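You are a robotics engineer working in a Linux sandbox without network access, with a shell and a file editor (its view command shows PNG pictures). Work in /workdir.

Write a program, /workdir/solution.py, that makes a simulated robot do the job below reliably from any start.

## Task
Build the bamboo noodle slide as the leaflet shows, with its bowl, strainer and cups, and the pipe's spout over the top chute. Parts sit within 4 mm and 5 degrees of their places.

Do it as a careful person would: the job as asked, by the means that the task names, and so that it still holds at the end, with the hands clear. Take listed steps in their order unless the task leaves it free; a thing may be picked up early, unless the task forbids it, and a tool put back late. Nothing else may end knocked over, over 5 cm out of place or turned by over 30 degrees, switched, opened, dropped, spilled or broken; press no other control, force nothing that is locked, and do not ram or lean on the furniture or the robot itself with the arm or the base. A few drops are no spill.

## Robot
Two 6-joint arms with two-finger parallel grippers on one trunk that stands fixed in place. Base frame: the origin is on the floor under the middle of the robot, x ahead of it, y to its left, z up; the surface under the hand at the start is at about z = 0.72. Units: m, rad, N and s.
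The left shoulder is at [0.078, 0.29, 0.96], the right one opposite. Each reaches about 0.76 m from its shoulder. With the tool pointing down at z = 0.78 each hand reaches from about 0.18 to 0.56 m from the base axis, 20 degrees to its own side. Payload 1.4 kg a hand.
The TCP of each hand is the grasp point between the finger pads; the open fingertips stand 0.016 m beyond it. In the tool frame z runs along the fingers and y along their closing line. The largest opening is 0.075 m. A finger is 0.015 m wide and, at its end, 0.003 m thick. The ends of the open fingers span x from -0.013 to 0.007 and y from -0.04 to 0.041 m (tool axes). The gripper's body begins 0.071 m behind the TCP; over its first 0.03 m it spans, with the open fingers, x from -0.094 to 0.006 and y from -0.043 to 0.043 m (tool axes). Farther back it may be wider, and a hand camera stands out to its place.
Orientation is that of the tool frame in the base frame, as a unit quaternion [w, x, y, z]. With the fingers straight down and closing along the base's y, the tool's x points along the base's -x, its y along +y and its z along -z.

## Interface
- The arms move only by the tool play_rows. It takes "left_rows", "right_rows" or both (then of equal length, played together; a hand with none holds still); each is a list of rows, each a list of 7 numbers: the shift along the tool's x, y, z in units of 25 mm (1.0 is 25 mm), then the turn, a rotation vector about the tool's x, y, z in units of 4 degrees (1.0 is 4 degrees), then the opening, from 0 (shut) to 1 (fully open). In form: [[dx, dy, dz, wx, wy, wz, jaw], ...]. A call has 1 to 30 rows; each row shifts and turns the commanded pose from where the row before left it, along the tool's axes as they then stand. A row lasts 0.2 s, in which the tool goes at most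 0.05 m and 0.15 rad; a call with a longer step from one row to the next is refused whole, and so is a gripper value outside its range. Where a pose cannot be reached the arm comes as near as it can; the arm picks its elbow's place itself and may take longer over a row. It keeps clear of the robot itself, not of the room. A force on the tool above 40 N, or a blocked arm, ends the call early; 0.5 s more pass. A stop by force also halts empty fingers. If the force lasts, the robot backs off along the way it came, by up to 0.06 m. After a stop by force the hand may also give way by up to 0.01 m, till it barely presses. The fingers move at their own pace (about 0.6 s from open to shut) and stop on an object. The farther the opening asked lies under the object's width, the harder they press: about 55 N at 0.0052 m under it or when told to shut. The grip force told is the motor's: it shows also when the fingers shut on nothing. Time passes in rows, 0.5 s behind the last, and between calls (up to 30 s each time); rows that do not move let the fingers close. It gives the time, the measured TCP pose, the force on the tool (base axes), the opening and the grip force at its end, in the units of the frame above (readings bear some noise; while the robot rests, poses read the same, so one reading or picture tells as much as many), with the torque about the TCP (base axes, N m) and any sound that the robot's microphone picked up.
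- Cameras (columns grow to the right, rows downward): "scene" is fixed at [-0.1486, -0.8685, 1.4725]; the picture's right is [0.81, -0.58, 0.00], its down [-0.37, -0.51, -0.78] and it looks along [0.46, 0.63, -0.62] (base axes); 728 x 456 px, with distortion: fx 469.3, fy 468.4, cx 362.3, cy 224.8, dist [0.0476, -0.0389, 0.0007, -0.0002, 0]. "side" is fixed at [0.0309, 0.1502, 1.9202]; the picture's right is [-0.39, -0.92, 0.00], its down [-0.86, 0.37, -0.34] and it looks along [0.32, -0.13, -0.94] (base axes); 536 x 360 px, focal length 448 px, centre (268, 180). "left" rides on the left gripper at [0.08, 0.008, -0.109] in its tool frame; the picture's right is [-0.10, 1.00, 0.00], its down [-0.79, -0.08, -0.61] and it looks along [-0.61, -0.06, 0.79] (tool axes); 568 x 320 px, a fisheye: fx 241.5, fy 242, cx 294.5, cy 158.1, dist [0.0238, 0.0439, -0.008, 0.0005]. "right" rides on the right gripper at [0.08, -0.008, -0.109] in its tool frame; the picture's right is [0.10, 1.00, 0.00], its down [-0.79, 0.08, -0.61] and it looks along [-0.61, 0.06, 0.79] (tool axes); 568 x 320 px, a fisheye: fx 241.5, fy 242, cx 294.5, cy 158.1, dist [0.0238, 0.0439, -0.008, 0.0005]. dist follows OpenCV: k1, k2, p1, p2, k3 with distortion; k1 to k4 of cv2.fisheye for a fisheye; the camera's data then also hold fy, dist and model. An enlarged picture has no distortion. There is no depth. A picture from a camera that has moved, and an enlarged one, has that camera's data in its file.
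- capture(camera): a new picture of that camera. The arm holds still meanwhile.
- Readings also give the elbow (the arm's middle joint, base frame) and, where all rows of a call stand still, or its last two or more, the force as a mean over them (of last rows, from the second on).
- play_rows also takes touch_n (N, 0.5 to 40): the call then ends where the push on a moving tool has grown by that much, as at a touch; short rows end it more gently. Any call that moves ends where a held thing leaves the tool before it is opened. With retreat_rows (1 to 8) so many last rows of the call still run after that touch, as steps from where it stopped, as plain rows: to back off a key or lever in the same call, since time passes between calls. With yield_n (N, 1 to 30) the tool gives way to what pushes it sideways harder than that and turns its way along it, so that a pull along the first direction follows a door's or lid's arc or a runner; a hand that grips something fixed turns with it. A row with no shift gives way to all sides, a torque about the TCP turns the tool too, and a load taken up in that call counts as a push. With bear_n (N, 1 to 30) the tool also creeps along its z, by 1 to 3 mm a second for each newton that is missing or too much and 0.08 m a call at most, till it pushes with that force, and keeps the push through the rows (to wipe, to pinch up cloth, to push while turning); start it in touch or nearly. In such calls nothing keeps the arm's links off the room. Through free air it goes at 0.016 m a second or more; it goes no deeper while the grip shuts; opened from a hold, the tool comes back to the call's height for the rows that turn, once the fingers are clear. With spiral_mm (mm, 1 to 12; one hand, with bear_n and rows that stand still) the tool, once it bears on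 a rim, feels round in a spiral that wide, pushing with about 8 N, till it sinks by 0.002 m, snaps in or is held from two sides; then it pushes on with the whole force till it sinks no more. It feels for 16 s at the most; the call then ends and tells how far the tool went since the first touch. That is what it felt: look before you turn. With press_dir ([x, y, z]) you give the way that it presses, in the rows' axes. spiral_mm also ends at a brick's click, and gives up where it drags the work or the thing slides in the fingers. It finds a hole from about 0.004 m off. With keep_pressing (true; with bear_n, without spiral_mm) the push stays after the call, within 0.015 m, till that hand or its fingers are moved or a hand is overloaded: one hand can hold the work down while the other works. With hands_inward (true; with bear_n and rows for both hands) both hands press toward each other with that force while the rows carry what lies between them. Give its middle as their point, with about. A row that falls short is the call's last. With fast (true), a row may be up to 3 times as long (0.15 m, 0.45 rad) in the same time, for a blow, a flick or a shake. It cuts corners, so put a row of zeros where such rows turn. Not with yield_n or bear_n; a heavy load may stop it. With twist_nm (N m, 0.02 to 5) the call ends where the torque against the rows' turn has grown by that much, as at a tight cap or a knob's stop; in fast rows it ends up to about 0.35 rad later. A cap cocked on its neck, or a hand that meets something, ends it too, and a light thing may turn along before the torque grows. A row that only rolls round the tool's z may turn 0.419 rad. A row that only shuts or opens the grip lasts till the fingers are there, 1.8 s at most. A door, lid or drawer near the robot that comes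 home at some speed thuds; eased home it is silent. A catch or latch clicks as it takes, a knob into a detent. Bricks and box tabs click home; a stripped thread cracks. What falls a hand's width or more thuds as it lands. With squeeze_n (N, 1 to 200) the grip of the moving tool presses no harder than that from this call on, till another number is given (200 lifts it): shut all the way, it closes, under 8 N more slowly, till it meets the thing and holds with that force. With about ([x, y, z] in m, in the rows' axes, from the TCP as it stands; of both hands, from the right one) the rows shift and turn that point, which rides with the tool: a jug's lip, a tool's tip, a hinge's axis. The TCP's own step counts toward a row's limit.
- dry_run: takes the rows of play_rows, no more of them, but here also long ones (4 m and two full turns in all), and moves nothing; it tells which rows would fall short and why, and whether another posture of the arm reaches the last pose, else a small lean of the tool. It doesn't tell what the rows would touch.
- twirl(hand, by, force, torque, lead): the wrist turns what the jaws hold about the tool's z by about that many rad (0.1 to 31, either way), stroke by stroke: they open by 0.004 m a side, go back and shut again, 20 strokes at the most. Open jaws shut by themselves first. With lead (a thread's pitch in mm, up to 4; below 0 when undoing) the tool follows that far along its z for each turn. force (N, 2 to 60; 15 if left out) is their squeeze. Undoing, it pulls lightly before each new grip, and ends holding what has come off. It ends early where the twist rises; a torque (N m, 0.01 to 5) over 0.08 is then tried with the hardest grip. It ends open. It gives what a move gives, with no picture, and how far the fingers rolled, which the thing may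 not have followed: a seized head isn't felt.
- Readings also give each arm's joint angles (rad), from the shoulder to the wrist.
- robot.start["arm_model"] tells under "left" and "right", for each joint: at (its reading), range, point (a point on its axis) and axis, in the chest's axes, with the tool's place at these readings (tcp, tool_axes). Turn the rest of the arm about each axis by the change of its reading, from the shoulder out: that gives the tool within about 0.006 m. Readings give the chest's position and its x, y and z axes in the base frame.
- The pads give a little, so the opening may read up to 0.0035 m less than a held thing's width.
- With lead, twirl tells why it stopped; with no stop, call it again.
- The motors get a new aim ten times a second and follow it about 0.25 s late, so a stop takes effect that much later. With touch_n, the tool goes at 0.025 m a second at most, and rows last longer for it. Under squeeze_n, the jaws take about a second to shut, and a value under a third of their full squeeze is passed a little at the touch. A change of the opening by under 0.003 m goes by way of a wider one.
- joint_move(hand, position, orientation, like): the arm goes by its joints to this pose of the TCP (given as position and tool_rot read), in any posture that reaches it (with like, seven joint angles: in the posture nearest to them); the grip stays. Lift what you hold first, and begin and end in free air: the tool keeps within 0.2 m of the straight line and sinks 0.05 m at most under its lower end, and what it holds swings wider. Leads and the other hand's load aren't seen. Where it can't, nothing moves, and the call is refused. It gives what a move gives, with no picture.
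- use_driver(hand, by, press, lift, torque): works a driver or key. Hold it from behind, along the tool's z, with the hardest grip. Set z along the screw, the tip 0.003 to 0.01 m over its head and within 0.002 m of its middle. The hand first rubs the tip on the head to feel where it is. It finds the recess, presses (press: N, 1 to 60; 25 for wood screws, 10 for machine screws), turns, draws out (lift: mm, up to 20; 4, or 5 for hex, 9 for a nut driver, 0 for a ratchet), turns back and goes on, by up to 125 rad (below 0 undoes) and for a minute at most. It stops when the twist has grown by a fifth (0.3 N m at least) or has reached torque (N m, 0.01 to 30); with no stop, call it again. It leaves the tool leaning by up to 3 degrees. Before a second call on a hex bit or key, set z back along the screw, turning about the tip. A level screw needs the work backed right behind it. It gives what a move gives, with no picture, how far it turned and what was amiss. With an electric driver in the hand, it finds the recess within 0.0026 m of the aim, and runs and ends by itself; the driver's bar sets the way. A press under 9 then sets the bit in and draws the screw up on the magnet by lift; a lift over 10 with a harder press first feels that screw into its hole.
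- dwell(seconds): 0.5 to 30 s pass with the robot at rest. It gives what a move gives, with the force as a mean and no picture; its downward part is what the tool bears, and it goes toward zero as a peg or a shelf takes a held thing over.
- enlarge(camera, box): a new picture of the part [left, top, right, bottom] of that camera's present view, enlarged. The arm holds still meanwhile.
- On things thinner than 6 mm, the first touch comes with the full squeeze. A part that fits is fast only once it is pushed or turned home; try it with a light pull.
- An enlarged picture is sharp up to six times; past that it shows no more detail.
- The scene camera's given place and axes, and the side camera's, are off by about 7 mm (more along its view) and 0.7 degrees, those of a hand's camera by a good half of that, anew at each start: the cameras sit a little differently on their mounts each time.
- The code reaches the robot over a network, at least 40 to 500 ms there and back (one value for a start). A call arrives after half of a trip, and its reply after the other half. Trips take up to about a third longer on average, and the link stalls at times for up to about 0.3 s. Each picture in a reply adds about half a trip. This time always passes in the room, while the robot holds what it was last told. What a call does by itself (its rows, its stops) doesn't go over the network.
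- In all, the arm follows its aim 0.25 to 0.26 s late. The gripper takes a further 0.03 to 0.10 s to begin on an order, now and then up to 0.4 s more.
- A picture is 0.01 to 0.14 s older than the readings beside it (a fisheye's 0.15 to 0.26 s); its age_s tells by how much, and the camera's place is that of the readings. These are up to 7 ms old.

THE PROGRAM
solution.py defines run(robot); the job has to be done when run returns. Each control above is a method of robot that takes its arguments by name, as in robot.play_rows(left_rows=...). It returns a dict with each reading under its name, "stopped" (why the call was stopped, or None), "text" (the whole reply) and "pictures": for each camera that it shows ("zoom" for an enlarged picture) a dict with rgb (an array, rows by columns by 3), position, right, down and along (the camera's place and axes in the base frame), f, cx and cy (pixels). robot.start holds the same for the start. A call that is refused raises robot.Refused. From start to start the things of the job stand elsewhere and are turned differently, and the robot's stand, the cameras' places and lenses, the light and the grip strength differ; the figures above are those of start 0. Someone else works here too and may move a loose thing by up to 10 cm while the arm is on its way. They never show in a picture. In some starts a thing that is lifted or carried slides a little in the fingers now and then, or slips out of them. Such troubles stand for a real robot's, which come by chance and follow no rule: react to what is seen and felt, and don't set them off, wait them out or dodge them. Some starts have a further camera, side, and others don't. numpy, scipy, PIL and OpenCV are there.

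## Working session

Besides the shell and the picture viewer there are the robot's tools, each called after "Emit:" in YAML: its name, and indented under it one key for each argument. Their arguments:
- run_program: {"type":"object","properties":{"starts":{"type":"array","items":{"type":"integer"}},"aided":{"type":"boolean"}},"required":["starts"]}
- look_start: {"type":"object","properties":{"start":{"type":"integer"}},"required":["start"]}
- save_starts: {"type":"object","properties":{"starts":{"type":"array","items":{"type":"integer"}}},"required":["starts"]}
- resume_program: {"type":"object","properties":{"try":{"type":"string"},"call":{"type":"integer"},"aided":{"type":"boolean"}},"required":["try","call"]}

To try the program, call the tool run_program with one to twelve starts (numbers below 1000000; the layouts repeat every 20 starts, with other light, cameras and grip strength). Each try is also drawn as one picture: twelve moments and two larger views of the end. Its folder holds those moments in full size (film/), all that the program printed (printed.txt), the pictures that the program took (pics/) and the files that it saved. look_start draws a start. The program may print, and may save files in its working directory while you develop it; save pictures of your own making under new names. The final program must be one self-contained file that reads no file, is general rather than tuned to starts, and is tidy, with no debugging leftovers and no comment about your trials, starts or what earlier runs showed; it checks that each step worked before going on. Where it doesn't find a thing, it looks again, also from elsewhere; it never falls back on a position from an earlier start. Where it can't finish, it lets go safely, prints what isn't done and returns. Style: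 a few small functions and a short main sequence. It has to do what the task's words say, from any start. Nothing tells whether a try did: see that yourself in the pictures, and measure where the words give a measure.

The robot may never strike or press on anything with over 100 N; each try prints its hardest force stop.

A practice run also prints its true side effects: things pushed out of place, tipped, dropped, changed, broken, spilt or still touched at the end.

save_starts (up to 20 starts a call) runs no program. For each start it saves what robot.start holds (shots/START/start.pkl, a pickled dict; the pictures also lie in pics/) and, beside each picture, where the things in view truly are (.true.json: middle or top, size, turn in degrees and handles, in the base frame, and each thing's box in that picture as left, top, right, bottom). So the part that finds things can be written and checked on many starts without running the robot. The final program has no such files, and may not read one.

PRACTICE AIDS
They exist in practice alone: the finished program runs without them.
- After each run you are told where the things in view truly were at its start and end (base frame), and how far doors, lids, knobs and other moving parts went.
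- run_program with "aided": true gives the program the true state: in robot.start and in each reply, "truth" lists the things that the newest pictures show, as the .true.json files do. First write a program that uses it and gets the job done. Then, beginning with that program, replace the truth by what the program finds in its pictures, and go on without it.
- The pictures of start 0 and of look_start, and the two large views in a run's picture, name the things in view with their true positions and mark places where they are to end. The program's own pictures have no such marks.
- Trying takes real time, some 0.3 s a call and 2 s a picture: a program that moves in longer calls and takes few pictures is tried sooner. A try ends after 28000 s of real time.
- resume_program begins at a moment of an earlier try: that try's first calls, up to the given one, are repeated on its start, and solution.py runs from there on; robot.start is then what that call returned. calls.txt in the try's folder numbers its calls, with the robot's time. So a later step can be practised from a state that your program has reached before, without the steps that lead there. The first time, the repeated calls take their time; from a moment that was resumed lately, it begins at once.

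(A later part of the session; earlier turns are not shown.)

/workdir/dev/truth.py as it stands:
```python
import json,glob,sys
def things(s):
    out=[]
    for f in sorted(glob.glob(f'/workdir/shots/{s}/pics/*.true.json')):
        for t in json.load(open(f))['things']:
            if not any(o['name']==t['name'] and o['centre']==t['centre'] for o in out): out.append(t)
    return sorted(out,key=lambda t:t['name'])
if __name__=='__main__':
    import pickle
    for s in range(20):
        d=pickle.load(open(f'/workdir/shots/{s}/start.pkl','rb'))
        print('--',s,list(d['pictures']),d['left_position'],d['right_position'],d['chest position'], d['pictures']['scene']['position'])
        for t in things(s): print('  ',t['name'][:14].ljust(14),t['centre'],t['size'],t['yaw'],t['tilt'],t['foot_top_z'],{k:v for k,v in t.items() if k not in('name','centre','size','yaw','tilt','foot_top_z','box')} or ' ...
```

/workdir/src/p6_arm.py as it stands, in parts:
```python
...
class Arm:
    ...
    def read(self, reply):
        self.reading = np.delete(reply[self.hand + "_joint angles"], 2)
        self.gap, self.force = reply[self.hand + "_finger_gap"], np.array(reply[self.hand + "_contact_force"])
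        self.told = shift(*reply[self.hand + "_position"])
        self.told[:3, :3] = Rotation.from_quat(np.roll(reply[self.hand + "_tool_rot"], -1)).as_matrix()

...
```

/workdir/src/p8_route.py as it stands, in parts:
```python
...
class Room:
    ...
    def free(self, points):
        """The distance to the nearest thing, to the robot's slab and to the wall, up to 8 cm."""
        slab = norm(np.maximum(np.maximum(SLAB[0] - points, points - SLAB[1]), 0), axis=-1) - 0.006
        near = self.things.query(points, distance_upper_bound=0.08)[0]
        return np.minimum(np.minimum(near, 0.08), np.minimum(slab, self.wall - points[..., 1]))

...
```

```bash
cd /workdir/src; cat p6_arm.py p7_bench.py p8_route.py
```

```text
# ---------------------------------------------------------------- the arms

ROW_UNITS = np.repeat([0.025, np.radians(4)], 3)
FULL_GAP = 0.075
# A joint moves once its command leads it by about this much; its link then trails the reading by a share of that.
FRICTION = np.array([5, 23, 18, 18, 10, 12]) / 1000
TRAIL = np.array([0.9, 0.15, 0.12, 0.3, 0.25, 0.8])
PLAY = np.array([1.5, 1.5, 2, 4, 3.5, 6]) / 1000


class Setback(Exception):
    """A step did not work out; it may be tried again."""


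def row_lengths(hand, path):
    """How much of the longest allowed row each step of a path of joint angles takes."""
    frames = forward(hand, path)
    steps = unframe(inv(frames[:-1]) @ frames[1:])
    return np.maximum(norm(steps[:, :3], axis=1) / 0.05, norm(steps[:, 3:], axis=1) / 0.15)


def along(path, lengths, marks):
    ends = np.r_[0, np.cumsum(lengths + 1e-9)]
    return np.stack([np.interp(marks, ends, joint) for joint in np.transpose(path)], -1)


class Arm:
    """Moves an arm by where its links truly are, which the filter learns from the pictures."""

    def __init__(self, robot, belief, hand):
        self.robot, self.belief, self.hand, self.held = robot, belief, hand, None
        self.offsets, self.play = belief.add([0.015, 0.025, 0.025, 0.045, 0.035, 0.035]), belief.add(PLAY)
        self.trail, self.stand = belief.add(0.3 * TRAIL + 0.05), belief.add(spread_of(10, 6, 0.6, 0.6))
        self.shoulder = shift(0.06, 0.3 * SIDE[hand], 0.96)
        self.sense, self.leads, self.opening = np.zeros(6), np.array([FRICTION, FRICTION]), FULL_GAP
        self.read(robot.start)
        self.command = inverse(hand, self.told)

    def read(self, reply):
        self.reading = np.delete(reply[self.hand + "_joint angles"], 2)
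        self.gap, self.force = reply[self.hand + "_finger_gap"], np.array(reply[self.hand + "_contact_force"])
        self.told = shift(*reply[self.hand + "_position"])
        self.told[:3, :3] = Rotation.from_quat(np.roll(reply[self.hand + "_tool_rot"], -1)).as_matrix()

    def error(self, x, lead):
        """What a link's true angle has beyond its reading."""
        lead = np.clip(lead, -1.6 * FRICTION, 1.6 * FRICTION)
        return x[..., self.offsets] + x[..., self.play] - (TRAIL + x[..., self.trail]) * lead

    def joints(self, x=None):
        return self.reading + self.error(self.belief.x if x is None else x, self.command - self.reading)

    def base(self, x=None):
        return self.shoulder @ frame((self.belief.x if x is None else x)[..., self.stand]) @ inv(self.shoulder)

    def at(self, x):
        return self.base(x) @ forward(self.hand, self.joints(x))

    @property
    def pose(self):
        return self.at(self.belief.x)

    @property
    def mesh(self):
        return hand_mesh(round(self.gap * 2000) / 2)

    def limbs(self):
        frames = self.base() @ np.array(links(self.hand, self.joints()))
        return [Solid(mesh, frames[link]) for link, mesh in LIMB_MESHES]

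    def solve(self, poses):
        return inverse(self.hand, inv(self.base()) @ poses)

    def slack(self, q):
        """How far true joint angles keep from the joints' ends, and from a stretched elbow."""
        q = q - self.belief.x[self.offsets]
        room = np.minimum(np.minimum(q - JOINT_LOW, JOINT_HIGH - q) - [0, 0, 0.35, 0, 0.3, 0], 1).min(-1)
        return np.nan_to_num(room, nan=-1)

    def send(self, commands):
        """Plays commanded joint angles, one set a row, in more rows where a step is too long."""
        path = [self.command]
        for command in np.clip(commands, JOINT_LOW + 0.005, JOINT_HIGH - 0.005):
            pieces = int(row_lengths(self.hand, [path[-1], command])[0] / 0.93) + 1
            path += list(np.linspace(path[-1], command, pieces + 1)[1:])
        frames = forward(self.hand, path)
        rows = np.c_[unframe(inv(frames[:-1]) @ frames[1:]) / ROW_UNITS, np.full(len(path) - 1, self.opening / FULL_GAP)]
        keep = np.exp(-np.ptp(path, axis=0).max() / 0.3) * 0.95
        self.belief.loosen(self.play, PLAY * np.sqrt(1 - keep ** 2), keep)
        for first in range(0, len(rows), 30):
            reply = self.robot.play_rows(**{self.hand + "_rows": rows[first:first + 30].tolist()})
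            self.command = path[min(first + 30, len(rows))]
            self.read(reply)
            trouble = reply["stopped"] or next((key for key in reply if "out of reach" in key), None)
            if trouble:
                self.recover()
                raise Setback(f"the {self.hand} arm was stopped: {trouble}")

    def recover(self):
        """After a stop it is unknown what the arm was last told, so it is told to stay where it is."""
        self.command, self.sense = inverse(self.hand, self.told), np.zeros(6)
        quaternion = np.roll(Rotation.from_matrix(self.told[:3, :3]).as_quat(), 1)
        with contextlib.suppress(self.robot.Refused):
            self.read(self.robot.joint_move(hand=self.hand, position=self.told[:3, 3].tolist(), orientation=quaternion.tolist(),
                                            like=np.insert(self.reading, 2, 0).tolist()))

    def follow(self, path):
        """Takes the links through these true angles, one set a row, leading each joint by its friction."""
        commands = []
        for before, after in zip([self.joints(), *path], path):
            self.sense = np.clip(self.sense + (after - before) / 0.0015, -1, 1)
            lead = self.sense * np.where(self.sense > 0, *self.leads)
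            commands.append(after - self.error(self.belief.x, lead) + lead)
        self.send(commands)

    def travel(self, corners, pace=0.8):
        """Goes through some sets of joint angles, starting and ending gently."""
        corners = [self.joints(), *corners]
        path = np.concatenate([np.linspace(a, b, 16) for a, b in zip(corners, corners[1:])])
        lengths = np.maximum(row_lengths(self.hand, path), np.abs(np.diff(path, axis=0)).max(1) / 0.15)
        speeds = np.arange(1, 200)
        speeds = next(v for v in (np.minimum(np.minimum(speeds[:n], speeds[:n][::-1] - 0.6) / 4, 1) * pace for n in speeds)
                      if v.sum() >= lengths.sum())
        self.follow(along(path, lengths, np.r_[np.cumsum(speeds) / speeds.sum(), 1] * lengths.sum()))

    def glide(self, goal, step=0.006):
        """Goes straight to a pose nearby, in rows no longer than step, and slower toward the end."""
        start = self.pose
        way = unframe(inv(start) @ goal)
        rows = int(max(norm(way[:3]), 0.15 * norm(way[3:])) / step) + 1
        shares = np.r_[np.arange(1, rows), rows - 0.4, rows - 0.1, rows][:, None] / rows
        path = self.solve(start @ frame(shares * way))
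        if self.slack(path[-1]) < -0.03 or np.isnan(path).any():
            raise Setback(f"the {self.hand} arm does not reach there")
        self.follow(path)

    def settle(self, goal, point, within=0.0007):
        """Glides to a pose in free air and corrects till a point (in the tool's frame) is where it should be."""
        for _ in range(4):
            self.glide(goal)
            lead = np.clip(self.sense * (self.command - self.reading), 0.5 * FRICTION, 1.8 * FRICTION)
            self.leads += 0.6 * (lead - self.leads) * [self.sense > 0.99, self.sense < -0.99]
            if norm((apply(self.pose, point) - apply(goal, point)) * [1, 1, 0.4]) < within:
                break

    def grip(self, opening):
        self.opening = float(np.clip(opening, 0, FULL_GAP))
        self.send([self.command])


# ---------------------------------------------------------------- looking

class Bench:
    """The robot, its cameras and the things before it."""

    def __init__(self, robot):
        self.robot, self.belief, self.things, self.base = robot, Belief(), [], None
        self.arms = {hand: Arm(robot, self.belief, hand) for hand in SIDE}
        self.cameras, self.dice = {}, np.random.default_rng(0)
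        for name, picture in robot.start["pictures"].items():
            arm = self.arms.get(name)
            pose = arm.pose @ inv(arm.told) @ camera_frame(picture) if arm else camera_frame(picture)
            self.cameras[name] = Thing(self.belief, name, pose, spread_of(3, 3, 0.4, 0.4) if arm else spread_of(9, 9, 0.6, 0.6), arm)

    def add(self, kind, pose, spread):
        self.things.append(Thing(self.belief, kind, pose, spread))
        return self.things[-1]

    def known(self):
        return [thing for thing in self.things if not thing.lost]

    def view(self, name, picture=None):
        """A camera's picture with the robot as it stands now; without a picture, just its field of view."""
        limbs = [solid for arm in self.arms.values() for solid in (Solid(arm.mesh, arm.pose), *arm.limbs())]
        return View(picture or self.robot.start["pictures"][name], self.cameras[name].pose, limbs)

    def picture(self, name, points=None):
        """A new view, enlarged round some points if these are given."""
        if points is not None:
            field = self.view(name)
            pixels = np.clip(field.project(points), 0, field.size)
            middle, half = (pixels.max(0) + pixels.min(0)) / 2, np.maximum(np.ptp(pixels, axis=0) / 2, field.size / 14)
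            box = np.clip([middle - half, middle + half], 0, field.size)
            with contextlib.suppress(self.robot.Refused):
                return self.view(name, self.robot.enlarge(camera=name, box=box.ravel().tolist())["pictures"]["zoom"])
        return self.view(name, self.robot.capture(camera=name)["pictures"][name])

    def learn(self, name, view, things):
        """Fits things (or a hand) in a view and learns from those found. Gives the share of edges found for each in sight."""
        solids = [*things, *(thing for thing in self.known() if thing not in things)]
        sketch, camera, shares = Sketch(view, solids), self.cameras[name], {}
        for index, thing in enumerate(things):
            points, normals, steps = sketch.edges(index)
            if len(points) >= 25:
                T, J = self.belief.between(camera, thing, points.mean(0))
                outline = Outline(view, T, J @ self.belief.P @ J.T, points - points.mean(0), normals, steps)
                shares[thing], _, H, h = outline.fit()
                if shares[thing] > FOUND:
                    self.belief.absorb(J, H, h)
        view.pose = camera.pose
        return shares


FOUND = 0.35


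# ---------------------------------------------------------------- keeping clear

PARKED = np.array([0.0, -0.3, 1.65, 1.3, 1.35, -0.5])
ABOVE_ALL = TABLE + 0.26


def balls_of(arm, q, opening, load=None):
    """Centres and radii of balls that fill an arm at these true joint angles, with its load (points in the tool's frame)."""
    frames, base = links(arm.hand, q), arm.base()
    groups = [*LIMB_BALLS, (5, hand_balls(round(opening * 1000)))]
    if load is not None:
        groups.append((5, np.c_[load, np.full(len(load), 0.002)]))
    centres = [apply(base @ frames[link], balls[:, :3]) for link, balls in groups]
    return np.concatenate(centres, -2), np.concatenate([balls[:, 3] for _, balls in groups])


def cloud_of(solids, spacing=0.004):
    return np.concatenate([np.full((1, 3), 9.0), *(apply(solid.pose, solid.mesh.cloud(spacing)) for solid in solids)])


class Room:
    """All that an arm has to keep clear of, when the other arm is parked."""

    def __init__(self, bench, without=(), floor=TABLE):
        self.bench, self.floor = bench, floor
        self.things = cKDTree(cloud_of(thing for thing in bench.known() if thing not in without and not thing.arm))
        self.others = {hand: cKDTree(balls_of(other, PARKED, FULL_GAP)[0])
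                       for hand, other in zip(bench.arms, reversed(bench.arms.values()))}
        self.wall = bench.base.pose[1, 3] + 0.64 if bench.base else 0.5

    def free(self, points):
        """The distance to the nearest thing, to the robot's slab and to the wall, up to 8 cm."""
        slab = norm(np.maximum(np.maximum(SLAB[0] - points, points - SLAB[1]), 0), axis=-1) - 0.006
        near = self.things.query(points, distance_upper_bound=0.08)[0]
        return np.minimum(np.minimum(near, 0.08), np.minimum(slab, self.wall - points[..., 1]))

    def clearance(self, arm, q, opening, load=None):
        centres, radii = balls_of(arm, q, opening, load)
        other = self.others[arm.hand].query(centres, distance_upper_bound=0.15)[0] - 0.06
        return (np.minimum(np.minimum(self.free(centres), other), centres[..., 2] - self.floor) - radii).min(-1)


def detours(bench, start, goal):
    """Ways from one set of joint angles to another: straight, over the top, then by chance."""
    back = np.array([0, -1.0, 0, 0, 0, 0])
    yield [goal]
    for a, b in sorted(itertools.product((0, 0.12, 0.3, 0.55), repeat=2), key=sum)[1:]:
        yield [start + a * back, goal + b * back, goal]
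    for count in range(150):
        shares = bench.dice.uniform((0, 0.55), (0.45, 1))[:, None]
        corners = start + shares * (goal - start) + bench.dice.normal(0, 0.08 + count / 500, (2, 6))
        yield [*(corners + bench.dice.uniform(0, 0.5) * back), goal]


def travel(bench, arm, goal, floor=TABLE):
    """Takes an arm to some true joint angles by a way that keeps it and its load clear of everything."""
    room, start = Room(bench, floor=floor), arm.joints()
    load = apply(inv(arm.pose) @ arm.held.pose, arm.held.mesh.cloud(0.012)) if arm.held else None
    ends = room.clearance(arm, np.array([start, goal]), arm.gap, load)
    least, best = min(0.04, *arm.slack(np.array([start, goal]))) - 0.001, (-np.inf, None)
    for corners in detours(bench, start, goal):
        if arm.slack(np.array(corners)).min() < least:
            continue
        path = np.concatenate([np.linspace(a, b, 12) for a, b in zip([start, *corners], corners)])
        lengths = row_lengths(arm.hand, path)
        marks = np.linspace(0, lengths.sum(), int(lengths.sum() / 0.3) + 2)
        need = np.minimum(np.minimum(ends[0] - 0.004 + 0.006 * marks, ends[1] - 0.004 + 0.006 * marks[::-1]), 0.03)
        best = max(best, ((room.clearance(arm, along(path, lengths, marks), arm.gap, load) - need).min(), corners),
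                   key=lambda option: option[0])
        if best[0] >= 0:
            break
    if best[0] < -0.008:
        raise Setback(f"the {arm.hand} arm has no free way")
    arm.travel(best[1], 0.6 if arm.held else 0.8)


def park(bench, arm, floor=TABLE):
    if np.abs(arm.joints() - PARKED).max() > 0.15:
        travel(bench, arm, PARKED, floor)
```

```bash
cd /workdir/src; cat p9_find.py p9a_survey.py; cd ../dev; cat sv.py t9.py fake.py t12.py rec.py m_survey.py
```

```text
# ---------------------------------------------------------------- finding things

COUNTS = {"leaflet": 1, "holder": 1, "chute": 3, "strainer": 1, "bowl": 1, "pipe": 1, "blue": 2, "yellow": 2, "red": 2, "cup": 2}
TABLE_SPAN = (0.15, -0.82), (0.84, 0.68)
UPRIGHT = np.eye(4)


def resting_ways(kind):
    """The ways a thing may rest on a level surface, the usual one first."""
    lying = [shift(-LENGTHS[kind] / 2000, 0, 0.012) @ turn(1, np.pi / 2)] if kind in LENGTHS else []
    if kind == "pipe":
        lying = [lying[0] @ turn(2, side * np.radians(83)) for side in (1, -1)]
    return [UPRIGHT, *lying]


@functools.cache
def template(kind, way, bearing, elevation):
    """Points on and beside a thing's edges, and their tones against the table's, from one direction."""
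    solid = Solid(MESHES[kind], resting_ways(kind)[way])
    middle = apply(solid.pose, solid.mesh.centre).mean(0)
    pose = shift(*middle) @ turn(2, bearing) @ turn(1, -np.pi / 2 - elevation) @ shift(z=-0.7)
    half = int(norm(apply(solid.pose, solid.mesh.centre) - middle, axis=1).max() / 0.0012) + 16
    view = View({"rgb": np.zeros((2 * half, 2 * half, 3)), "f": 560, "cx": half, "cy": half}, pose)
    sketch, dice = Sketch(view, [solid]), np.random.default_rng(0)
    points = apply(solid.pose, dice.choice(sketch.edges(0)[0], 160)) + dice.normal(0, 0.004, (160, 2)) @ pose[:3, :2].T
    return points, sample(tones(blurred(sketch.colour[sketch.faces], 2)), view.project(points)) - tones(GREY)


def table_grid(step, span=TABLE_SPAN):
    (x0, y0), (x1, y1) = span
    cells = np.mgrid[x0:x1:step, y0:y1:step].reshape(2, -1).T
    return np.c_[cells, np.full(len(cells), TABLE)]


class Scan:
    """A view made ready for searching: its tones against the table's, and where the robot hides the table."""

    def __init__(self, view):
        self.view = view
        hidden = cv2.dilate((Sketch(view, []).faces >= 0).astype(np.uint8), np.ones((5, 5)))
        cells = table_grid(0.02, ((0.28, -0.6), (0.7, 0.5)))
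        pixels = view.project(cells)
        shown = view.shows(pixels) & (sample(hidden, pixels) == 0)
        shown = shown if shown.sum() > 10 else np.ones(len(cells), bool)
        distance = np.percentile(norm(cells[shown] - view.pose[:3, 3], axis=1), 25)
        image = tones(blurred(view.picture["rgb"], max(0.6, 0.002 * view.focal[0] / distance)))
        table = sample(image, pixels[shown])
        image -= np.median(table[table[:, 2] >= np.median(table[:, 2])], 0)
        usable = view.shows(np.stack(np.indices(hidden.shape)[::-1], -1)) & (hidden == 0)
        self.image = np.dstack([image, usable]).astype(np.float32)

    def match(self, kind, way, poses, count):
        """How much of the thing would show at each pose, and how alike the picture is there (at most 1)."""
        eye = apply(inv(poses), self.view.pose[None, :3, 3])[:, 0]
        bins = np.round([np.arctan2(eye[:, 1], eye[:, 0]) * 8 / np.pi % 16, np.arcsin(unit(eye)[:, 2]) * 12 / np.pi])
        if kind in ROUND and way == 0:
            poses, bins[0] = poses @ turn(2, np.arctan2(eye[:, 1], eye[:, 0])), 0
        keys, frames = (bins[0] % 16 * 8 + np.clip(bins[1], 1, 6)).astype(int), inv(self.view.pose) @ poses
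        near = self.view.shows(self.view.pixels(frames[:, :3, 3]), -20)
        shown, alike = np.zeros((2, len(poses)))
        for key in np.unique(keys[near]):
            points, expected = (a[:count] for a in template(kind, way, key // 8 * np.pi / 8, key % 8 * np.pi / 12))
            batch = np.flatnonzero(near & (keys == key))
            for k in np.array_split(batch, len(batch) // 20000 + 1):
                found = sample(self.image, self.view.pixels(apply(frames[k], points).astype(np.float32)))
                weight, a, b = found[..., 3:], expected + 0 * found[..., :3], found[..., :3]
                for tone in a, b:
                    tone -= (tone * weight).sum(1, keepdims=True) / (weight.sum(1, keepdims=True) + 1e-6) * [0.4, 0.4, 0.9]
                shown[k] = weight.mean((1, 2))
                alike[k] = 2 * (weight * a * b).sum((1, 2)) / ((weight * (a * a + b * b)).sum((1, 2)) + 1e-6)
        return shown ** 3, alike


def resemblance(scans, kind, way, poses, count=160):
    shown, alike = np.stack([scan.match(kind, way, poses, count) for scan in scans], 1)
    return (shown * alike).sum(0) / (shown.sum(0) + 0.3)


def grounded(bench, poses):
    """Sets frames down on the table, or on the base or the holder where one is under them."""
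    poses = poses.copy()
    poses[:, 2, 3] = TABLE
    for thing in bench.known():
        if thing.kind in DECKS:
            length, width, height = np.divide(DECKS[thing.kind], 1000)
            on = (np.abs(apply(inv(thing.pose), poses[:, :3, 3])[:, :2]) < (length / 2, width / 2)).all(1)
            poses[on, 2, 3] += height
    return poses


def candidates(bench, scans, kind, way=0, span=TABLE_SPAN):
    """The likeliest places of a thing that rests in this way, as (resemblance, pose)."""
    slim = way == 0 and kind in (*ROUND, "pipe")
    step = 0.006 if slim else 0.016 if kind in ("base", "leaflet") else 0.009
    poses = grounded(bench, shift(*table_grid(step, span).T))
    if kind == "leaflet":
        poses = (poses[poses[:, 0, 3] > bench.base.pose[0, 3] + 0.1, None] @ turn(2, np.radians(np.arange(-120, -59, 6)))).reshape(-1, 4, 4)
    elif not slim:
        middles = poses[:, :3, 3] + [0, 0, 0.04 if kind == "chute" else 0.012]
        found = np.array([sample(scan.image, scan.view.project(middles)) for scan in scans])
        coloured = (found[..., 3] * (norm(found[..., :2], axis=-1) > 0.1)).sum(0) > 0.55 * found[..., 3].sum(0)
        poses = (poses[coloured, None] @ turn(2, np.arange(40) * np.pi / 20)).reshape(-1, 4, 4)
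    for count, keep in (16, len(poses) // 25 + 200), (80, 300):
        poses = poses[np.argsort(-resemblance(scans, kind, way, poses, count))[:keep]]
    results = []
    while len(poses) and len(results) < COUNTS.get(kind, 1) + 3:
        results.append(polished(bench, scans, kind, way, poses[0], step))
        turned = 0 if slim else norm(poses[:, :3, 0] - poses[0, :3, 0], axis=1)
        poses = poses[norm(poses[:, :3, 3] - poses[0, :3, 3], axis=1) + 0.02 * turned > 0.03]
    return sorted(results, key=lambda result: -result[0])


def polished(bench, scans, kind, way, pose, step):
    """The best resemblance and pose near a rough one."""
    if kind == "pipe" and way == 0:
        poses = pose @ turn(2, np.arange(36) * np.pi / 18)
        pose = poses[resemblance(scans, kind, way, poses).argmax()]
    for size in 0.6, 0.35, 0.2:
        poses = pose @ frame(np.r_[[np.zeros(6)], bench.dice.normal(0, size, (60, 6)) * [step, step, 0, 0, 0, 0.12]])
        scores = resemblance(scans, kind, way, poses)
        pose = poses[scores.argmax()]
    return scores.max(), pose @ resting_ways(kind)[way]


def viewpoint(bench, arm, points, worth, floor, taken=()):
    """Joint angles from which the hand's camera shows the most of some points, unlike those already taken."""
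    q = bench.dice.uniform((-0.9, -0.5, 0.7, -0.1, 0.9, -1.9), (1.3, 1.1, 2.2, 0.9, 2.25, 1.9), (2500, 6))
    q[:, 3] = np.pi - q[:, 1:4].sum(1)
    q = q[arm.slack(q) > 0.08]
    field = bench.view(arm.hand)
    field.blockers = [Solid(arm.mesh, arm.pose), arm.limbs()[-1]]
    sketch, cameras = Sketch(field, []), arm.base() @ forward(arm.hand, q) @ inv(arm.pose) @ field.pose
    seen = apply(inv(cameras), points)
    pixels = field.pixels(seen)
    shown = (field.shows(pixels, 20) & (sketch.face_at(pixels) < 0)) * np.minimum(0.3 / norm(seen, axis=-1), 1)
    score = shown @ worth / worth.sum()
    for other in taken:
        score *= np.minimum(norm((q - other) * [1.5, 1.5, 1.5, 1, 1, 0.5], axis=1), 1.2)
    order = np.argsort(-score)[:400]
    order = order[Room(bench, floor=floor).clearance(arm, q[order], arm.gap) > 0.03]
    if not len(order):
        raise Setback(f"the {arm.hand} arm has no free place to look from")
    return q[order[0]], shown[order[0]]


def find_base(bench):
    """Finds the base in the picture of any one camera, and then fits all cameras to it."""
    views = {name: bench.picture(name) for name in sorted(bench.cameras, key=lambda name: name in SIDE)}
    for hand, arm in bench.arms.items():
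        bench.learn(hand, views[hand], [arm])
    for name, view in views.items():
        for _, pose in candidates(bench, [Scan(view)], "base", span=((0.28, -0.4), (0.75, 0.3))):
            base = Thing(bench.belief, "base", pose, spread_of(25, 0, 0, 4))
            if bench.learn(name, view, [base]).get(base, 0) > FOUND:
                bench.base, bench.things = base, [base]
                for other in views:
                    bench.learn(other, views[other], [base])
                return list(views.values())
    raise Setback("the base is not in sight")


def survey(bench):
    """Shows the table to each hand's camera from a few places, which also tells the arms' errors."""
    for arm in bench.arms.values():
        arm.travel([arm.joints() - [0, 0.25, 0, 0, 0, 0], PARKED])
    views = find_base(bench)
    cells = table_grid(0.05, ((0.2, -0.7), (0.72, 0.56)))
    points = np.r_[cells, apply(bench.base.pose, bench.base.mesh.cloud(0.06))]
    worth = np.r_[np.ones(len(cells)), np.full(len(points) - len(cells), 0.8)]
    for hand, arm in bench.arms.items():
        taken = [PARKED]
        for _ in range(4):
            q, shown = viewpoint(bench, arm, points, worth, ABOVE_ALL, taken)
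            travel(bench, arm, q, ABOVE_ALL)
            views.append(bench.picture(hand))
            bench.learn(hand, views[-1], [bench.base])
            taken.append(q)
            worth[:len(cells)] *= 1 - 0.9 * shown[:len(cells)]
        park(bench, arm, ABOVE_ALL)
    return views


import json,pickle,glob,sys,os,time
sys.path.insert(0,'/workdir/dev')
for _f in sorted(glob.glob('/workdir/src/p[0-9]*_*.py')): exec(compile(open(_f).read(),_f,'exec'))
from mont import mont
from truth import things
np.set_printoptions(precision=4,suppress=True,linewidth=190)
from sv import *
KEY={'noodle':'base','short':'red','medium':'yellow','tall':'blue','bamboo water':'pipe','white':'cup','blue':'bowl','woven':'strainer','bamboo chute':'chute','cane':'holder'}
def true_poses(ts):
    out=[]
    for t in ts:
        m=[v for k,v in KEY.items() if t['name'].startswith(k)]
        if not m: continue
        m=m[0]; T=shift(*t['centre'][:2],t['foot_top_z'][0])@turn(2,np.radians(t['yaw']))
        if m=='pipe': T=T@shift(-.0225)
        if t['tilt']>60: T=shift(*t['centre'])@turn(2,np.radians(t['yaw']))@turn(0,np.pi/2)@shift(z=-.028)
        out.append((m,T))
    return out
class Dummy:
    Refused=KeyError
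    def __init__(s,n): s.start=pickle.load(open(f'/workdir/shots/{n}/start.pkl','rb'))
def synth(view,solids):
    sk=Sketch(view,solids); return np.clip(sk.colour[sk.faces],0,255).astype('u1')[:,:,::-1].copy()
def overlay(view,solids,k=1,which=None):
    im=cv2.resize(view.picture['rgb'][:,:,::-1],None,fx=k,fy=k,interpolation=cv2.INTER_CUBIC); sk=Sketch(view,solids)
    for i in range(len(solids)):
        p,n,s=sk.edges(i,3000)
        for u in view.project(apply(solids[i].pose,p)): cv2.circle(im,tuple(np.round((u+.5)*k-.5).astype(int)),0,(255,0,255),-1)
    return im
if __name__=='__main__':
    b=Bench(Dummy(3))
    for m,T in true_poses(things(3)): b.add(m,T,np.zeros(6))
    def Q(q1,q2,q3,tilt,q5,q6): return np.array([q1,q2,q3,np.pi-tilt-q2-q3,np.pi/2+q5,q6])
    ims=[]
    for q in[Q(0,-.25,1.55,.5,.25,-.6),Q(-.2,.35,1.0,.35,-.2,1.3),Q(.15,.45,.85,.45,-.1,-1.7),Q(.75,.1,1.25,.4,-.45,.3),Q(.5,-.1,1.35,.5,.3,.9)]:
        for h in('right','left'):
            a=b.arms[h]; a.reading=q.copy(); a.command=q.copy()
        for h in('right','left'):
            a=b.arms[h]; P=np.concatenate([apply(s.pose,s.mesh.quads).reshape(-1,3) for s in a.limbs()[2:]+[a]])
            print(h,q.round(2),a.pose[:3,3].round(2),'low %.3f ymax %.2f'%(P[:,2].min(),abs(P[:,1]).max()),'slack %.2f'%a.slack(q))
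            v=b.view(h); v.blockers=v.blockers[:9] if h=='left' else v.blockers[9:]; ims.append(synth(v,b.things))
    mont(ims,4,'/workdir/v/m.png',.8)
"""kinematic stand-in for the robot, for offline logic tests"""
from t9 import *
class Fake:
    class Refused(Exception): pass
    def __init__(s,n,seed=0):
        s.rng=g=np.random.default_rng(n+seed); s.start=st=Dummy(n).start; s.time=0; s.calls=0; s.pics=0; s.events=[]
        s.parts=[[k,T] for k,T in true_poses(things(n))]; B=[T for k,T in s.parts if k=='base'][0]
        s.parts.append(['leaflet',shift(B[0,3]+.17+g.uniform(0,.04),B[1,3]+g.uniform(-.05,.1),TABLE)@turn(2,-np.pi/2)])
        s.A={}
        for h in SIDE:
            T=np.eye(4); T[:3,3]=st[h+'_position']; T[:3,:3]=Rotation.from_quat(np.roll(st[h+'_tool_rot'],-1)).as_matrix(); q=inverse(h,T); S=shift(.06,.3*SIDE[h],.96)
            s.A[h]=dict(cmd=T,q=q,c=q.copy(),off=g.normal(0,1,6)*[.008,.015,.015,.035,.025,.025],base=S@frame(g.normal(0,1,6)*spread_of(7,4,.4,.4))@inv(S),mount=inv(T)@camera_frame(st['pictures'][h])@frame(g.normal(0,1,6)*spread_of(2,2,.3,.3)),
                dead=FRICTION*g.uniform(.7,1.3,6),gap=.075,held=None,play=np.zeros(6))
        s.fixed={c:camera_frame(p)@frame(g.normal(0,1,6)*spread_of(5,5,.4,.4)) for c,p in st['pictures'].items() if c not in SIDE}
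        s.start=dict(st,pictures={c:s.capture(c)['pictures'][c] for c in st['pictures']})
    def frames(s,h):
        a=s.A[h]; return a['base']@np.array(links(h,a['q']+a['off']+a['play']-TRAIL*(a['c']-a['q'])))
    def reply(s):
        r=dict(stopped=None,time=s.time,text='')
        for h,a in s.A.items():
            T=forward(h,a['q']); r.update({h+'_position':T[:3,3].round(4),h+'_tool_rot':np.roll(Rotation.from_matrix(T[:3,:3]).as_quat(),1).round(3),h+'_joint angles':np.insert(a['q'],2,0).round(3),h+'_finger_gap':a['gap'],h+'_contact_force':[0,0,0],h+'_grip_force':0})
        return r
    def jaws(s,h,gap):
        a=s.A[h]; T=s.frames(h)[5]
        if a['held'] is not None:
            if gap<=a['gap']: return
            p=a['held'][0]; a['held']=None; s.events.append(('release',p[0],h,p[1][:3,3].round(4),round(float(np.degrees(np.arccos(min(p[1][2,2],1)))),1)))
            if p[1][2,2]>.99: p[1]=shift(*p[1][:3,3])@turn(2,yaw_of(p[1]))
        elif gap<a['gap']:
            for p in s.parts:
                P=apply(inv(T)@p[1],MESHES[p[0]].cloud(.002)); P=P[(abs(P[:,1])<a['gap']/2+.001)&(P[:,2]<.016)&(P[:,2]>-.012)&(P[:,0]<.006)&(P[:,0]>-.015)]
                if len(P) and np.ptp(P[:,1])>gap:
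                    a['gap']=float(np.ptp(P[:,1])); mid=(P[:,1].max()+P[:,1].min())/2
                    a['held']=(p,shift(0,-mid,0)@inv(T)@p[1]); s.events.append(('grasp',p[0],h,round(mid*1e3,1),round(a['gap']*1e3,1))); return
        a['gap']=gap
    def play_rows(s,left_rows=None,right_rows=None,**k):
        h,rows=('left',left_rows) if left_rows is not None else ('right',right_rows); a=s.A[h]; s.calls+=1; s.time+=.7+.2*len(rows); assert len(rows)<=30; worst=(9,)
        for r in np.array(rows):
            d=r[:6]*ROW_UNITS; assert norm(d[:3])<=.05 and norm(d[3:])<=.15
            a['cmd']=a['cmd']@frame(d); a['c']=inverse(h,a['cmd']); assert (a['c']>JOINT_LOW).all() and (a['c']<JOINT_HIGH).all(),a['c']
            q=np.clip(a['q'],a['c']-a['dead'],a['c']+a['dead']); m=np.exp(-abs(q-a['q']).max()/.2); a['play']=m*a['play']+np.sqrt(1-m*m)*s.rng.normal(0,.6,6)*PLAY; a['q']=q
            s.jaws(h,r[6]*.075); F=s.frames(h)
            if a['held'] is not None: a['held'][0][1]=F[5]@a['held'][1]
            G=[*LIMB_BALLS,(5,hand_balls(round(a['gap']*1e3)))]; C=np.concatenate([apply(F[l],b[:,:3]) for l,b in G]); R=np.concatenate([b[:,3] for l,b in G])
            for p in s.parts:
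                if a['held'] is None or p is not a['held'][0]:
                    near=C[norm(C-p[1][:3,3],axis=1)<.4]
                    if len(near): worst=min(worst,((TREES[p[0]].query(apply(inv(p[1]),C),distance_upper_bound=.05)[0]-R).min(),p[0]))
            worst=min(worst,((C[:,2]-R).min()-TABLE,'table'))
        if worst[0]<0.0005: s.events.append(('TOUCH',h,worst[1],round(worst[0]*1e3,1)))
        return s.reply()
    def joint_move(s,hand,position,orientation,like):
        T=shift(*position); T[:3,:3]=Rotation.from_quat(np.roll(orientation,-1)).as_matrix(); s.A[hand]['cmd']=T; return s.reply()
    def render(s,c,p):
        s.pics+=1; s.time+=.2; pose=s.fixed[c] if c in s.fixed else s.frames(c)[5]@s.A[c]['mount']; bl=[]
        for h in SIDE: F=s.frames(h); bl+=[Solid(hand_mesh(round(s.A[h]['gap']*2000)/2),F[5])]+[Solid(m,F[l]) for l,m in LIMB_MESHES]
        big=dict(p,rgb=np.zeros((p['rgb'].shape[0]*2,p['rgb'].shape[1]*2,3),'u1'),f=p['f']*2,fy=p.get('fy',p['f'])*2,cx=p['cx']*2+.5,cy=p['cy']*2+.5)
        sk=Sketch(View(big,pose,bl),[Solid(MESHES[k],T) for k,T in s.parts]); im=cv2.resize(sk.colour.astype('f4')[sk.faces],None,fx=.5,fy=.5,interpolation=cv2.INTER_AREA)
        return dict(p,rgb=np.clip(im*[.8,.9,1]+s.rng.normal(0,2,im.shape),0,255).astype('u1'))
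    def capture(s,camera): return dict(pictures={camera:s.render(camera,s.start['pictures'][camera])})
    def enlarge(s,camera,box):
        p=s.start['pictures'][camera]; b=np.array(box).reshape(2,2); u=(b-[p['cx'],p['cy']])/p['f']; size=np.array(p['rgb'].shape[1::-1])
        if camera in SIDE:
            size=np.array([568,568]); m=u.mean(0); r=norm(m); k=np.tan(min(r,1.1))/max(r,1e-6); u=m*k+(u-m)*k*k
        f=(size/np.ptp(u,axis=0)).min(); c=size/2-u.mean(0)*f
        return dict(pictures=dict(zoom=s.render(camera,dict({k:p[k] for k in('position','right','down','along')},rgb=np.zeros((size[1],size[0],3)),f=f,cx=c[0],cy=c[1]))))
TREES={k:cKDTree(m.cloud(.002)) for k,m in MESHES.items()}
from fake import *
for n in map(int,sys.argv[1:]):
    r=Fake(n); t=time.time(); b=Bench(r); vs=survey(b); print(n,r.time,r.calls,time.time()-t,r.events)
    for h,a in b.arms.items():
        J=b.belief.between(b.base,a)[1]; print(h,unframe(inv(inv(b.base.pose)@a.pose)@inv(dict(r.parts)['base'])@r.frames(h)[5])*1e3,np.sqrt(np.diag(J@b.belief.P@J.T))*1e3)
mont([v.picture['rgb'][:,:,::-1] for v in vs],4,'/workdir/v/m.png',.65)


import pickle, time, traceback
class Recorder:
    def __init__(self, robot): self.robot, self.start, self.Refused, self.log = robot, robot.start, robot.Refused, [('start', {}, robot.start)]
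    def __getattr__(self, name):
        def call(**k):
            try: r = getattr(self.robot, name)(**k)
            except self.Refused as e: self.log.append((name, k, str(e))); raise
            self.log.append((name, k, r)); return r
        return call
NOTES = []
_learn = Bench.learn
def _traced(self, name, view, things):
    shares = _learn(self, name, view, things)
    NOTES.append((len(getattr(self.robot, 'log', ())), 'learn', name, {getattr(t, 'kind', 'hand'): round(float(v), 2) for t, v in shares.items()}))
    return shares
Bench.learn = _traced
def run(robot):
    rec = Recorder(robot)
    try: main(rec)
    finally: pickle.dump(rec.log, open('log.pkl', 'wb')); open('notes.txt', 'w').write('\n'.join(map(str, NOTES)))
def main(robot):
    bench = Bench(robot)
    views = survey(bench)
    for y in (-0.45, 0.0, 0.4):
        v = bench.picture("scene", table_grid(0.1, ((0.22, y - 0.25), (0.73, y + 0.26))) + [0, 0, 0.05])
```

```bash
cd /workdir/src; mv p9a_survey.py pa_survey.py; sed -i "s#p\[0-9\]\*_\*.py#p?_*.py#" ../dev/sv.py
python - <<'E'
s=open('p8_route.py').read()
s=s.replace("""        return (np.minimum(np.minimum(self.free(centres), other), centres[..., 2] - self.floor) - radii).min(-1)""",
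"""        height = centres[..., 2] - np.where(norm(centres - arm.shoulder[:3, 3], axis=-1) > 0.25, self.floor, TABLE)
        return (np.minimum(np.minimum(self.free(centres), other), height) - radii).min(-1)""")
open('p8_route.py','w').write(s)
E
cd ../dev; time python t12.py 5 3
```

```text
5 60.30000000000001 13 5.548520565032959 []
left [ 0.4549  1.6397 -0.9596  1.151  -2.4094 -6.5764] [ 1.9853  1.9572  1.6956  5.7877  6.7667 10.1711]
right [ 0.8368  2.1692 -3.7828 -0.1887 -1.5249 -5.6904] [ 2.1813  2.3116  1.8315  6.5181  6.4751 10.4891]
3 56.70000000000001 13 3.3467929363250732 []
left [ 0.6765  1.0836 -3.575   5.0087 -4.0647  1.3647] [2.4482 2.6682 2.5156 7.1941 7.7232 9.0295]
right [ 2.2678 -0.6829 -3.2149 -2.7327 -2.0485 -1.1652] [1.8929 2.1992 1.7151 6.0338 6.4925 9.2379]
real	0m10.208s
user	0m12.585s
sys	0m0.264s
```

View /workdir/v/m.png

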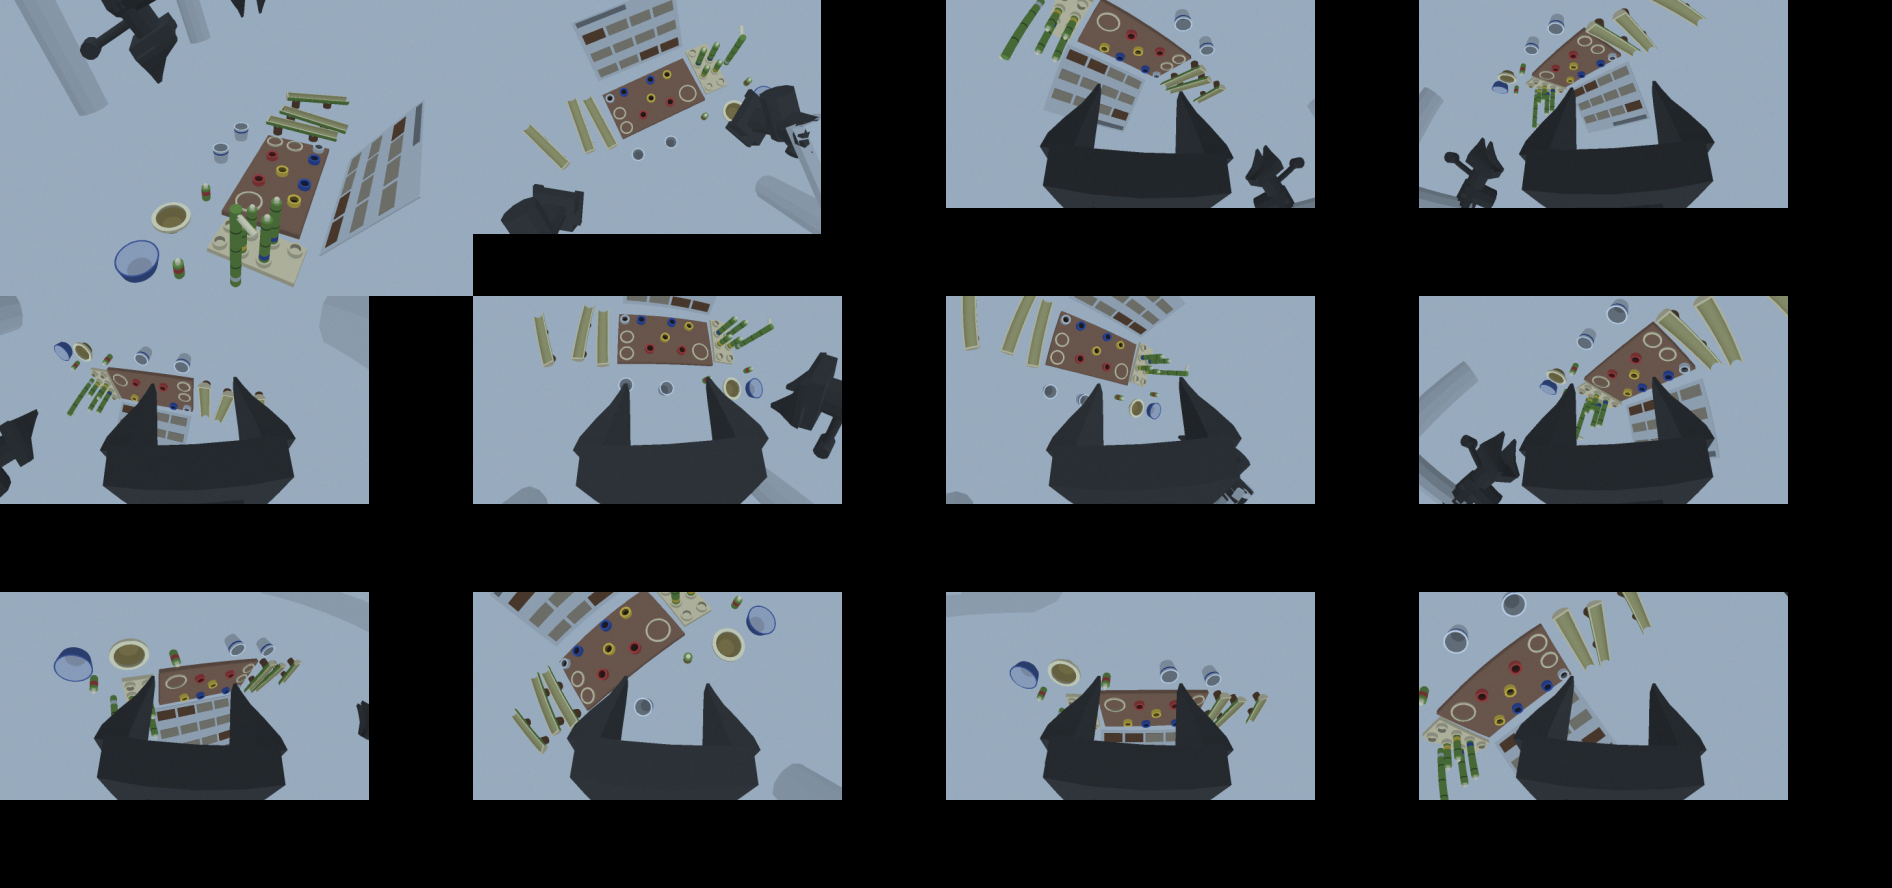

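```bash
cd /workdir; cat > dev/build.sh <<'E'
#!/bin/bash
cd /workdir; export LC_ALL=C; cat src/p?_*.py "$@" > solution.py; python -c "import solution" && wc -l solution.py
E
chmod +x dev/build.sh; dev/build.sh dev/m_survey.py dev/rec.py; rm -rf __pycache__
```

```text
1080 solution.py
```

Emit:
run_program:
  starts: [0,4]

```text
start 0: the program ran to its end; ended at 65 s after 29 calls; force stops 0; side effects: none; picture: runs/009_start0/film.png
truly, at the start (base frame, m): noodle slide base middle [0.433, -0.099, 0.737], turned -89.0 degrees; short red banded post middle [0.394, -0.509, 0.748], turned -167.0 degrees; short red banded post middle [0.261, -0.162, 0.748], turned -88.0 degrees; bamboo chute middle [0.314, 0.164, 0.748], turned -179.0 degrees; medium yellow banded post middle [0.407, -0.365, 0.787], turned -97.0 degrees; medium yellow banded post middle [0.4, -0.422, 0.787], turned -97.0 degrees; bamboo chute middle [0.438, 0.236, 0.748], turned -2.0 degrees; tall blue banded post middle [0.465, -0.372, 0.812], turned -97.0 degrees; tall blue banded post middle [0.458, -0.429, 0.812], turned -97.0 degrees; bamboo chute middle [0.483, 0.391, 0.748], turned 135.0 degrees; bamboo water pipe middle [0.584, -0.444, 0.838], turned -71.0 degrees; blue drip bowl middle [0.34, -0.605, 0.741], turned -102.0 degrees; woven strainer middle [0.241, -0.384, 0.737], turned -82.0 degrees; white dipping cup middle [0.229, 0.015, 0.745], turned 31.0 degrees; white dipping cup middle [0.241, -0.232, 0.745], turned -3.0 degrees; cane holder middle [0.432, -0.397, 0.734], turned -97.0 degrees
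truly, at the end (base frame, m): noodle slide base middle [0.433, -0.099, 0.737], turned -89.0 degrees; short red banded post middle [0.394, -0.509, 0.748], turned -167.0 degrees; short red banded post middle [0.261, -0.162, 0.748], turned -88.0 degrees; bamboo chute middle [0.314, 0.164, 0.748], turned -179.0 degrees; medium yellow banded post middle [0.407, -0.365, 0.787], turned -97.0 degrees; medium yellow banded post middle [0.4, -0.422, 0.787], turned -97.0 degrees; bamboo chute middle [0.438, 0.236, 0.748], turned -2.0 degrees; tall blue banded post middle [0.465, -0.372, 0.812], turned -97.0 degrees; tall blue banded post middle [0.458, -0.429, 0.812], turned -97.0 degrees; bamboo chute middle [0.483, 0.391, 0.748], turned 135.0 degrees; bamboo water pipe middle [0.584, -0.444, 0.838], turned -71.0 degrees; blue drip bowl middle [0.34, -0.605, 0.741], turned -102.0 degrees; woven strainer middle [0.241, -0.384, 0.737], turned -82.0 degrees; white dipping cup middle [0.229, 0.015, 0.745], turned 31.0 degrees; white dipping cup middle [0.241, -0.232, 0.745], turned -3.0 degrees; cane holder middle [0.432, -0.397, 0.734], turned -97.0 degrees

start 4: the program ran to its end; ended at 58 s after 28 calls; force stops 0; side effects: none; picture: runs/009_start4/film.png
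truly, at the start (base frame, m): noodle slide base middle [0.572, 0.0, 0.737], turned -90.0 degrees; short red banded post middle [0.369, -0.445, 0.748], turned 98.0 degrees; short red banded post middle [0.439, -0.211, 0.732], turned -135.0 degrees; bamboo chute middle [0.518, 0.261, 0.748], turned 180.0 degrees; medium yellow banded post middle [0.548, -0.269, 0.787], turned -91.0 degrees; medium yellow banded post middle [0.548, -0.327, 0.787], turned -91.0 degrees; bamboo chute middle [0.651, 0.338, 0.748], turned 0.0 degrees; tall blue banded post middle [0.606, -0.269, 0.812], turned -91.0 degrees; tall blue banded post middle [0.606, -0.327, 0.812], turned -91.0 degrees; bamboo chute middle [0.528, 0.472, 0.748], turned 0.0 degrees; bamboo water pipe middle [0.68, -0.385, 0.838], turned -135.0 degrees; blue drip bowl middle [0.57, -0.443, 0.741], turned 96.0 degrees; woven strainer middle [0.358, -0.232, 0.737], turned -115.0 degrees; white dipping cup middle [0.394, 0.084, 0.745], turned -167.0 degrees; white dipping cup middle [0.381, -0.045, 0.745], turned 29.0 degrees; cane holder middle [0.577, -0.298, 0.734], turned -91.0 degrees
truly, at the end (base frame, m): noodle slide base middle [0.572, 0.0, 0.737], turned -90.0 degrees; short red banded post middle [0.369, -0.445, 0.748], turned 98.0 degrees; short red banded post middle [0.439, -0.211, 0.732], turned -135.0 degrees; bamboo chute middle [0.518, 0.261, 0.748], turned 180.0 degrees; medium yellow banded post middle [0.548, -0.269, 0.787], turned -91.0 degrees; medium yellow banded post middle [0.548, -0.327, 0.787], turned -91.0 degrees; bamboo chute middle [0.651, 0.338, 0.748], turned 0.0 degrees; tall blue banded post middle [0.606, -0.269, 0.812], turned -91.0 degrees; tall blue banded post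 middle [0.606, -0.327, 0.812], turned -91.0 degrees; bamboo chute middle [0.528, 0.472, 0.748], turned 0.0 degrees; bamboo water pipe middle [0.68, -0.385, 0.838], turned -135.0 degrees; blue drip bowl middle [0.57, -0.443, 0.741], turned 96.0 degrees; woven strainer middle [0.358, -0.232, 0.737], turned -115.0 degrees; white dipping cup middle [0.394, 0.084, 0.745], turned -167.0 degrees; white dipping cup middle [0.381, -0.045, 0.745], turned 29.0 degrees
```

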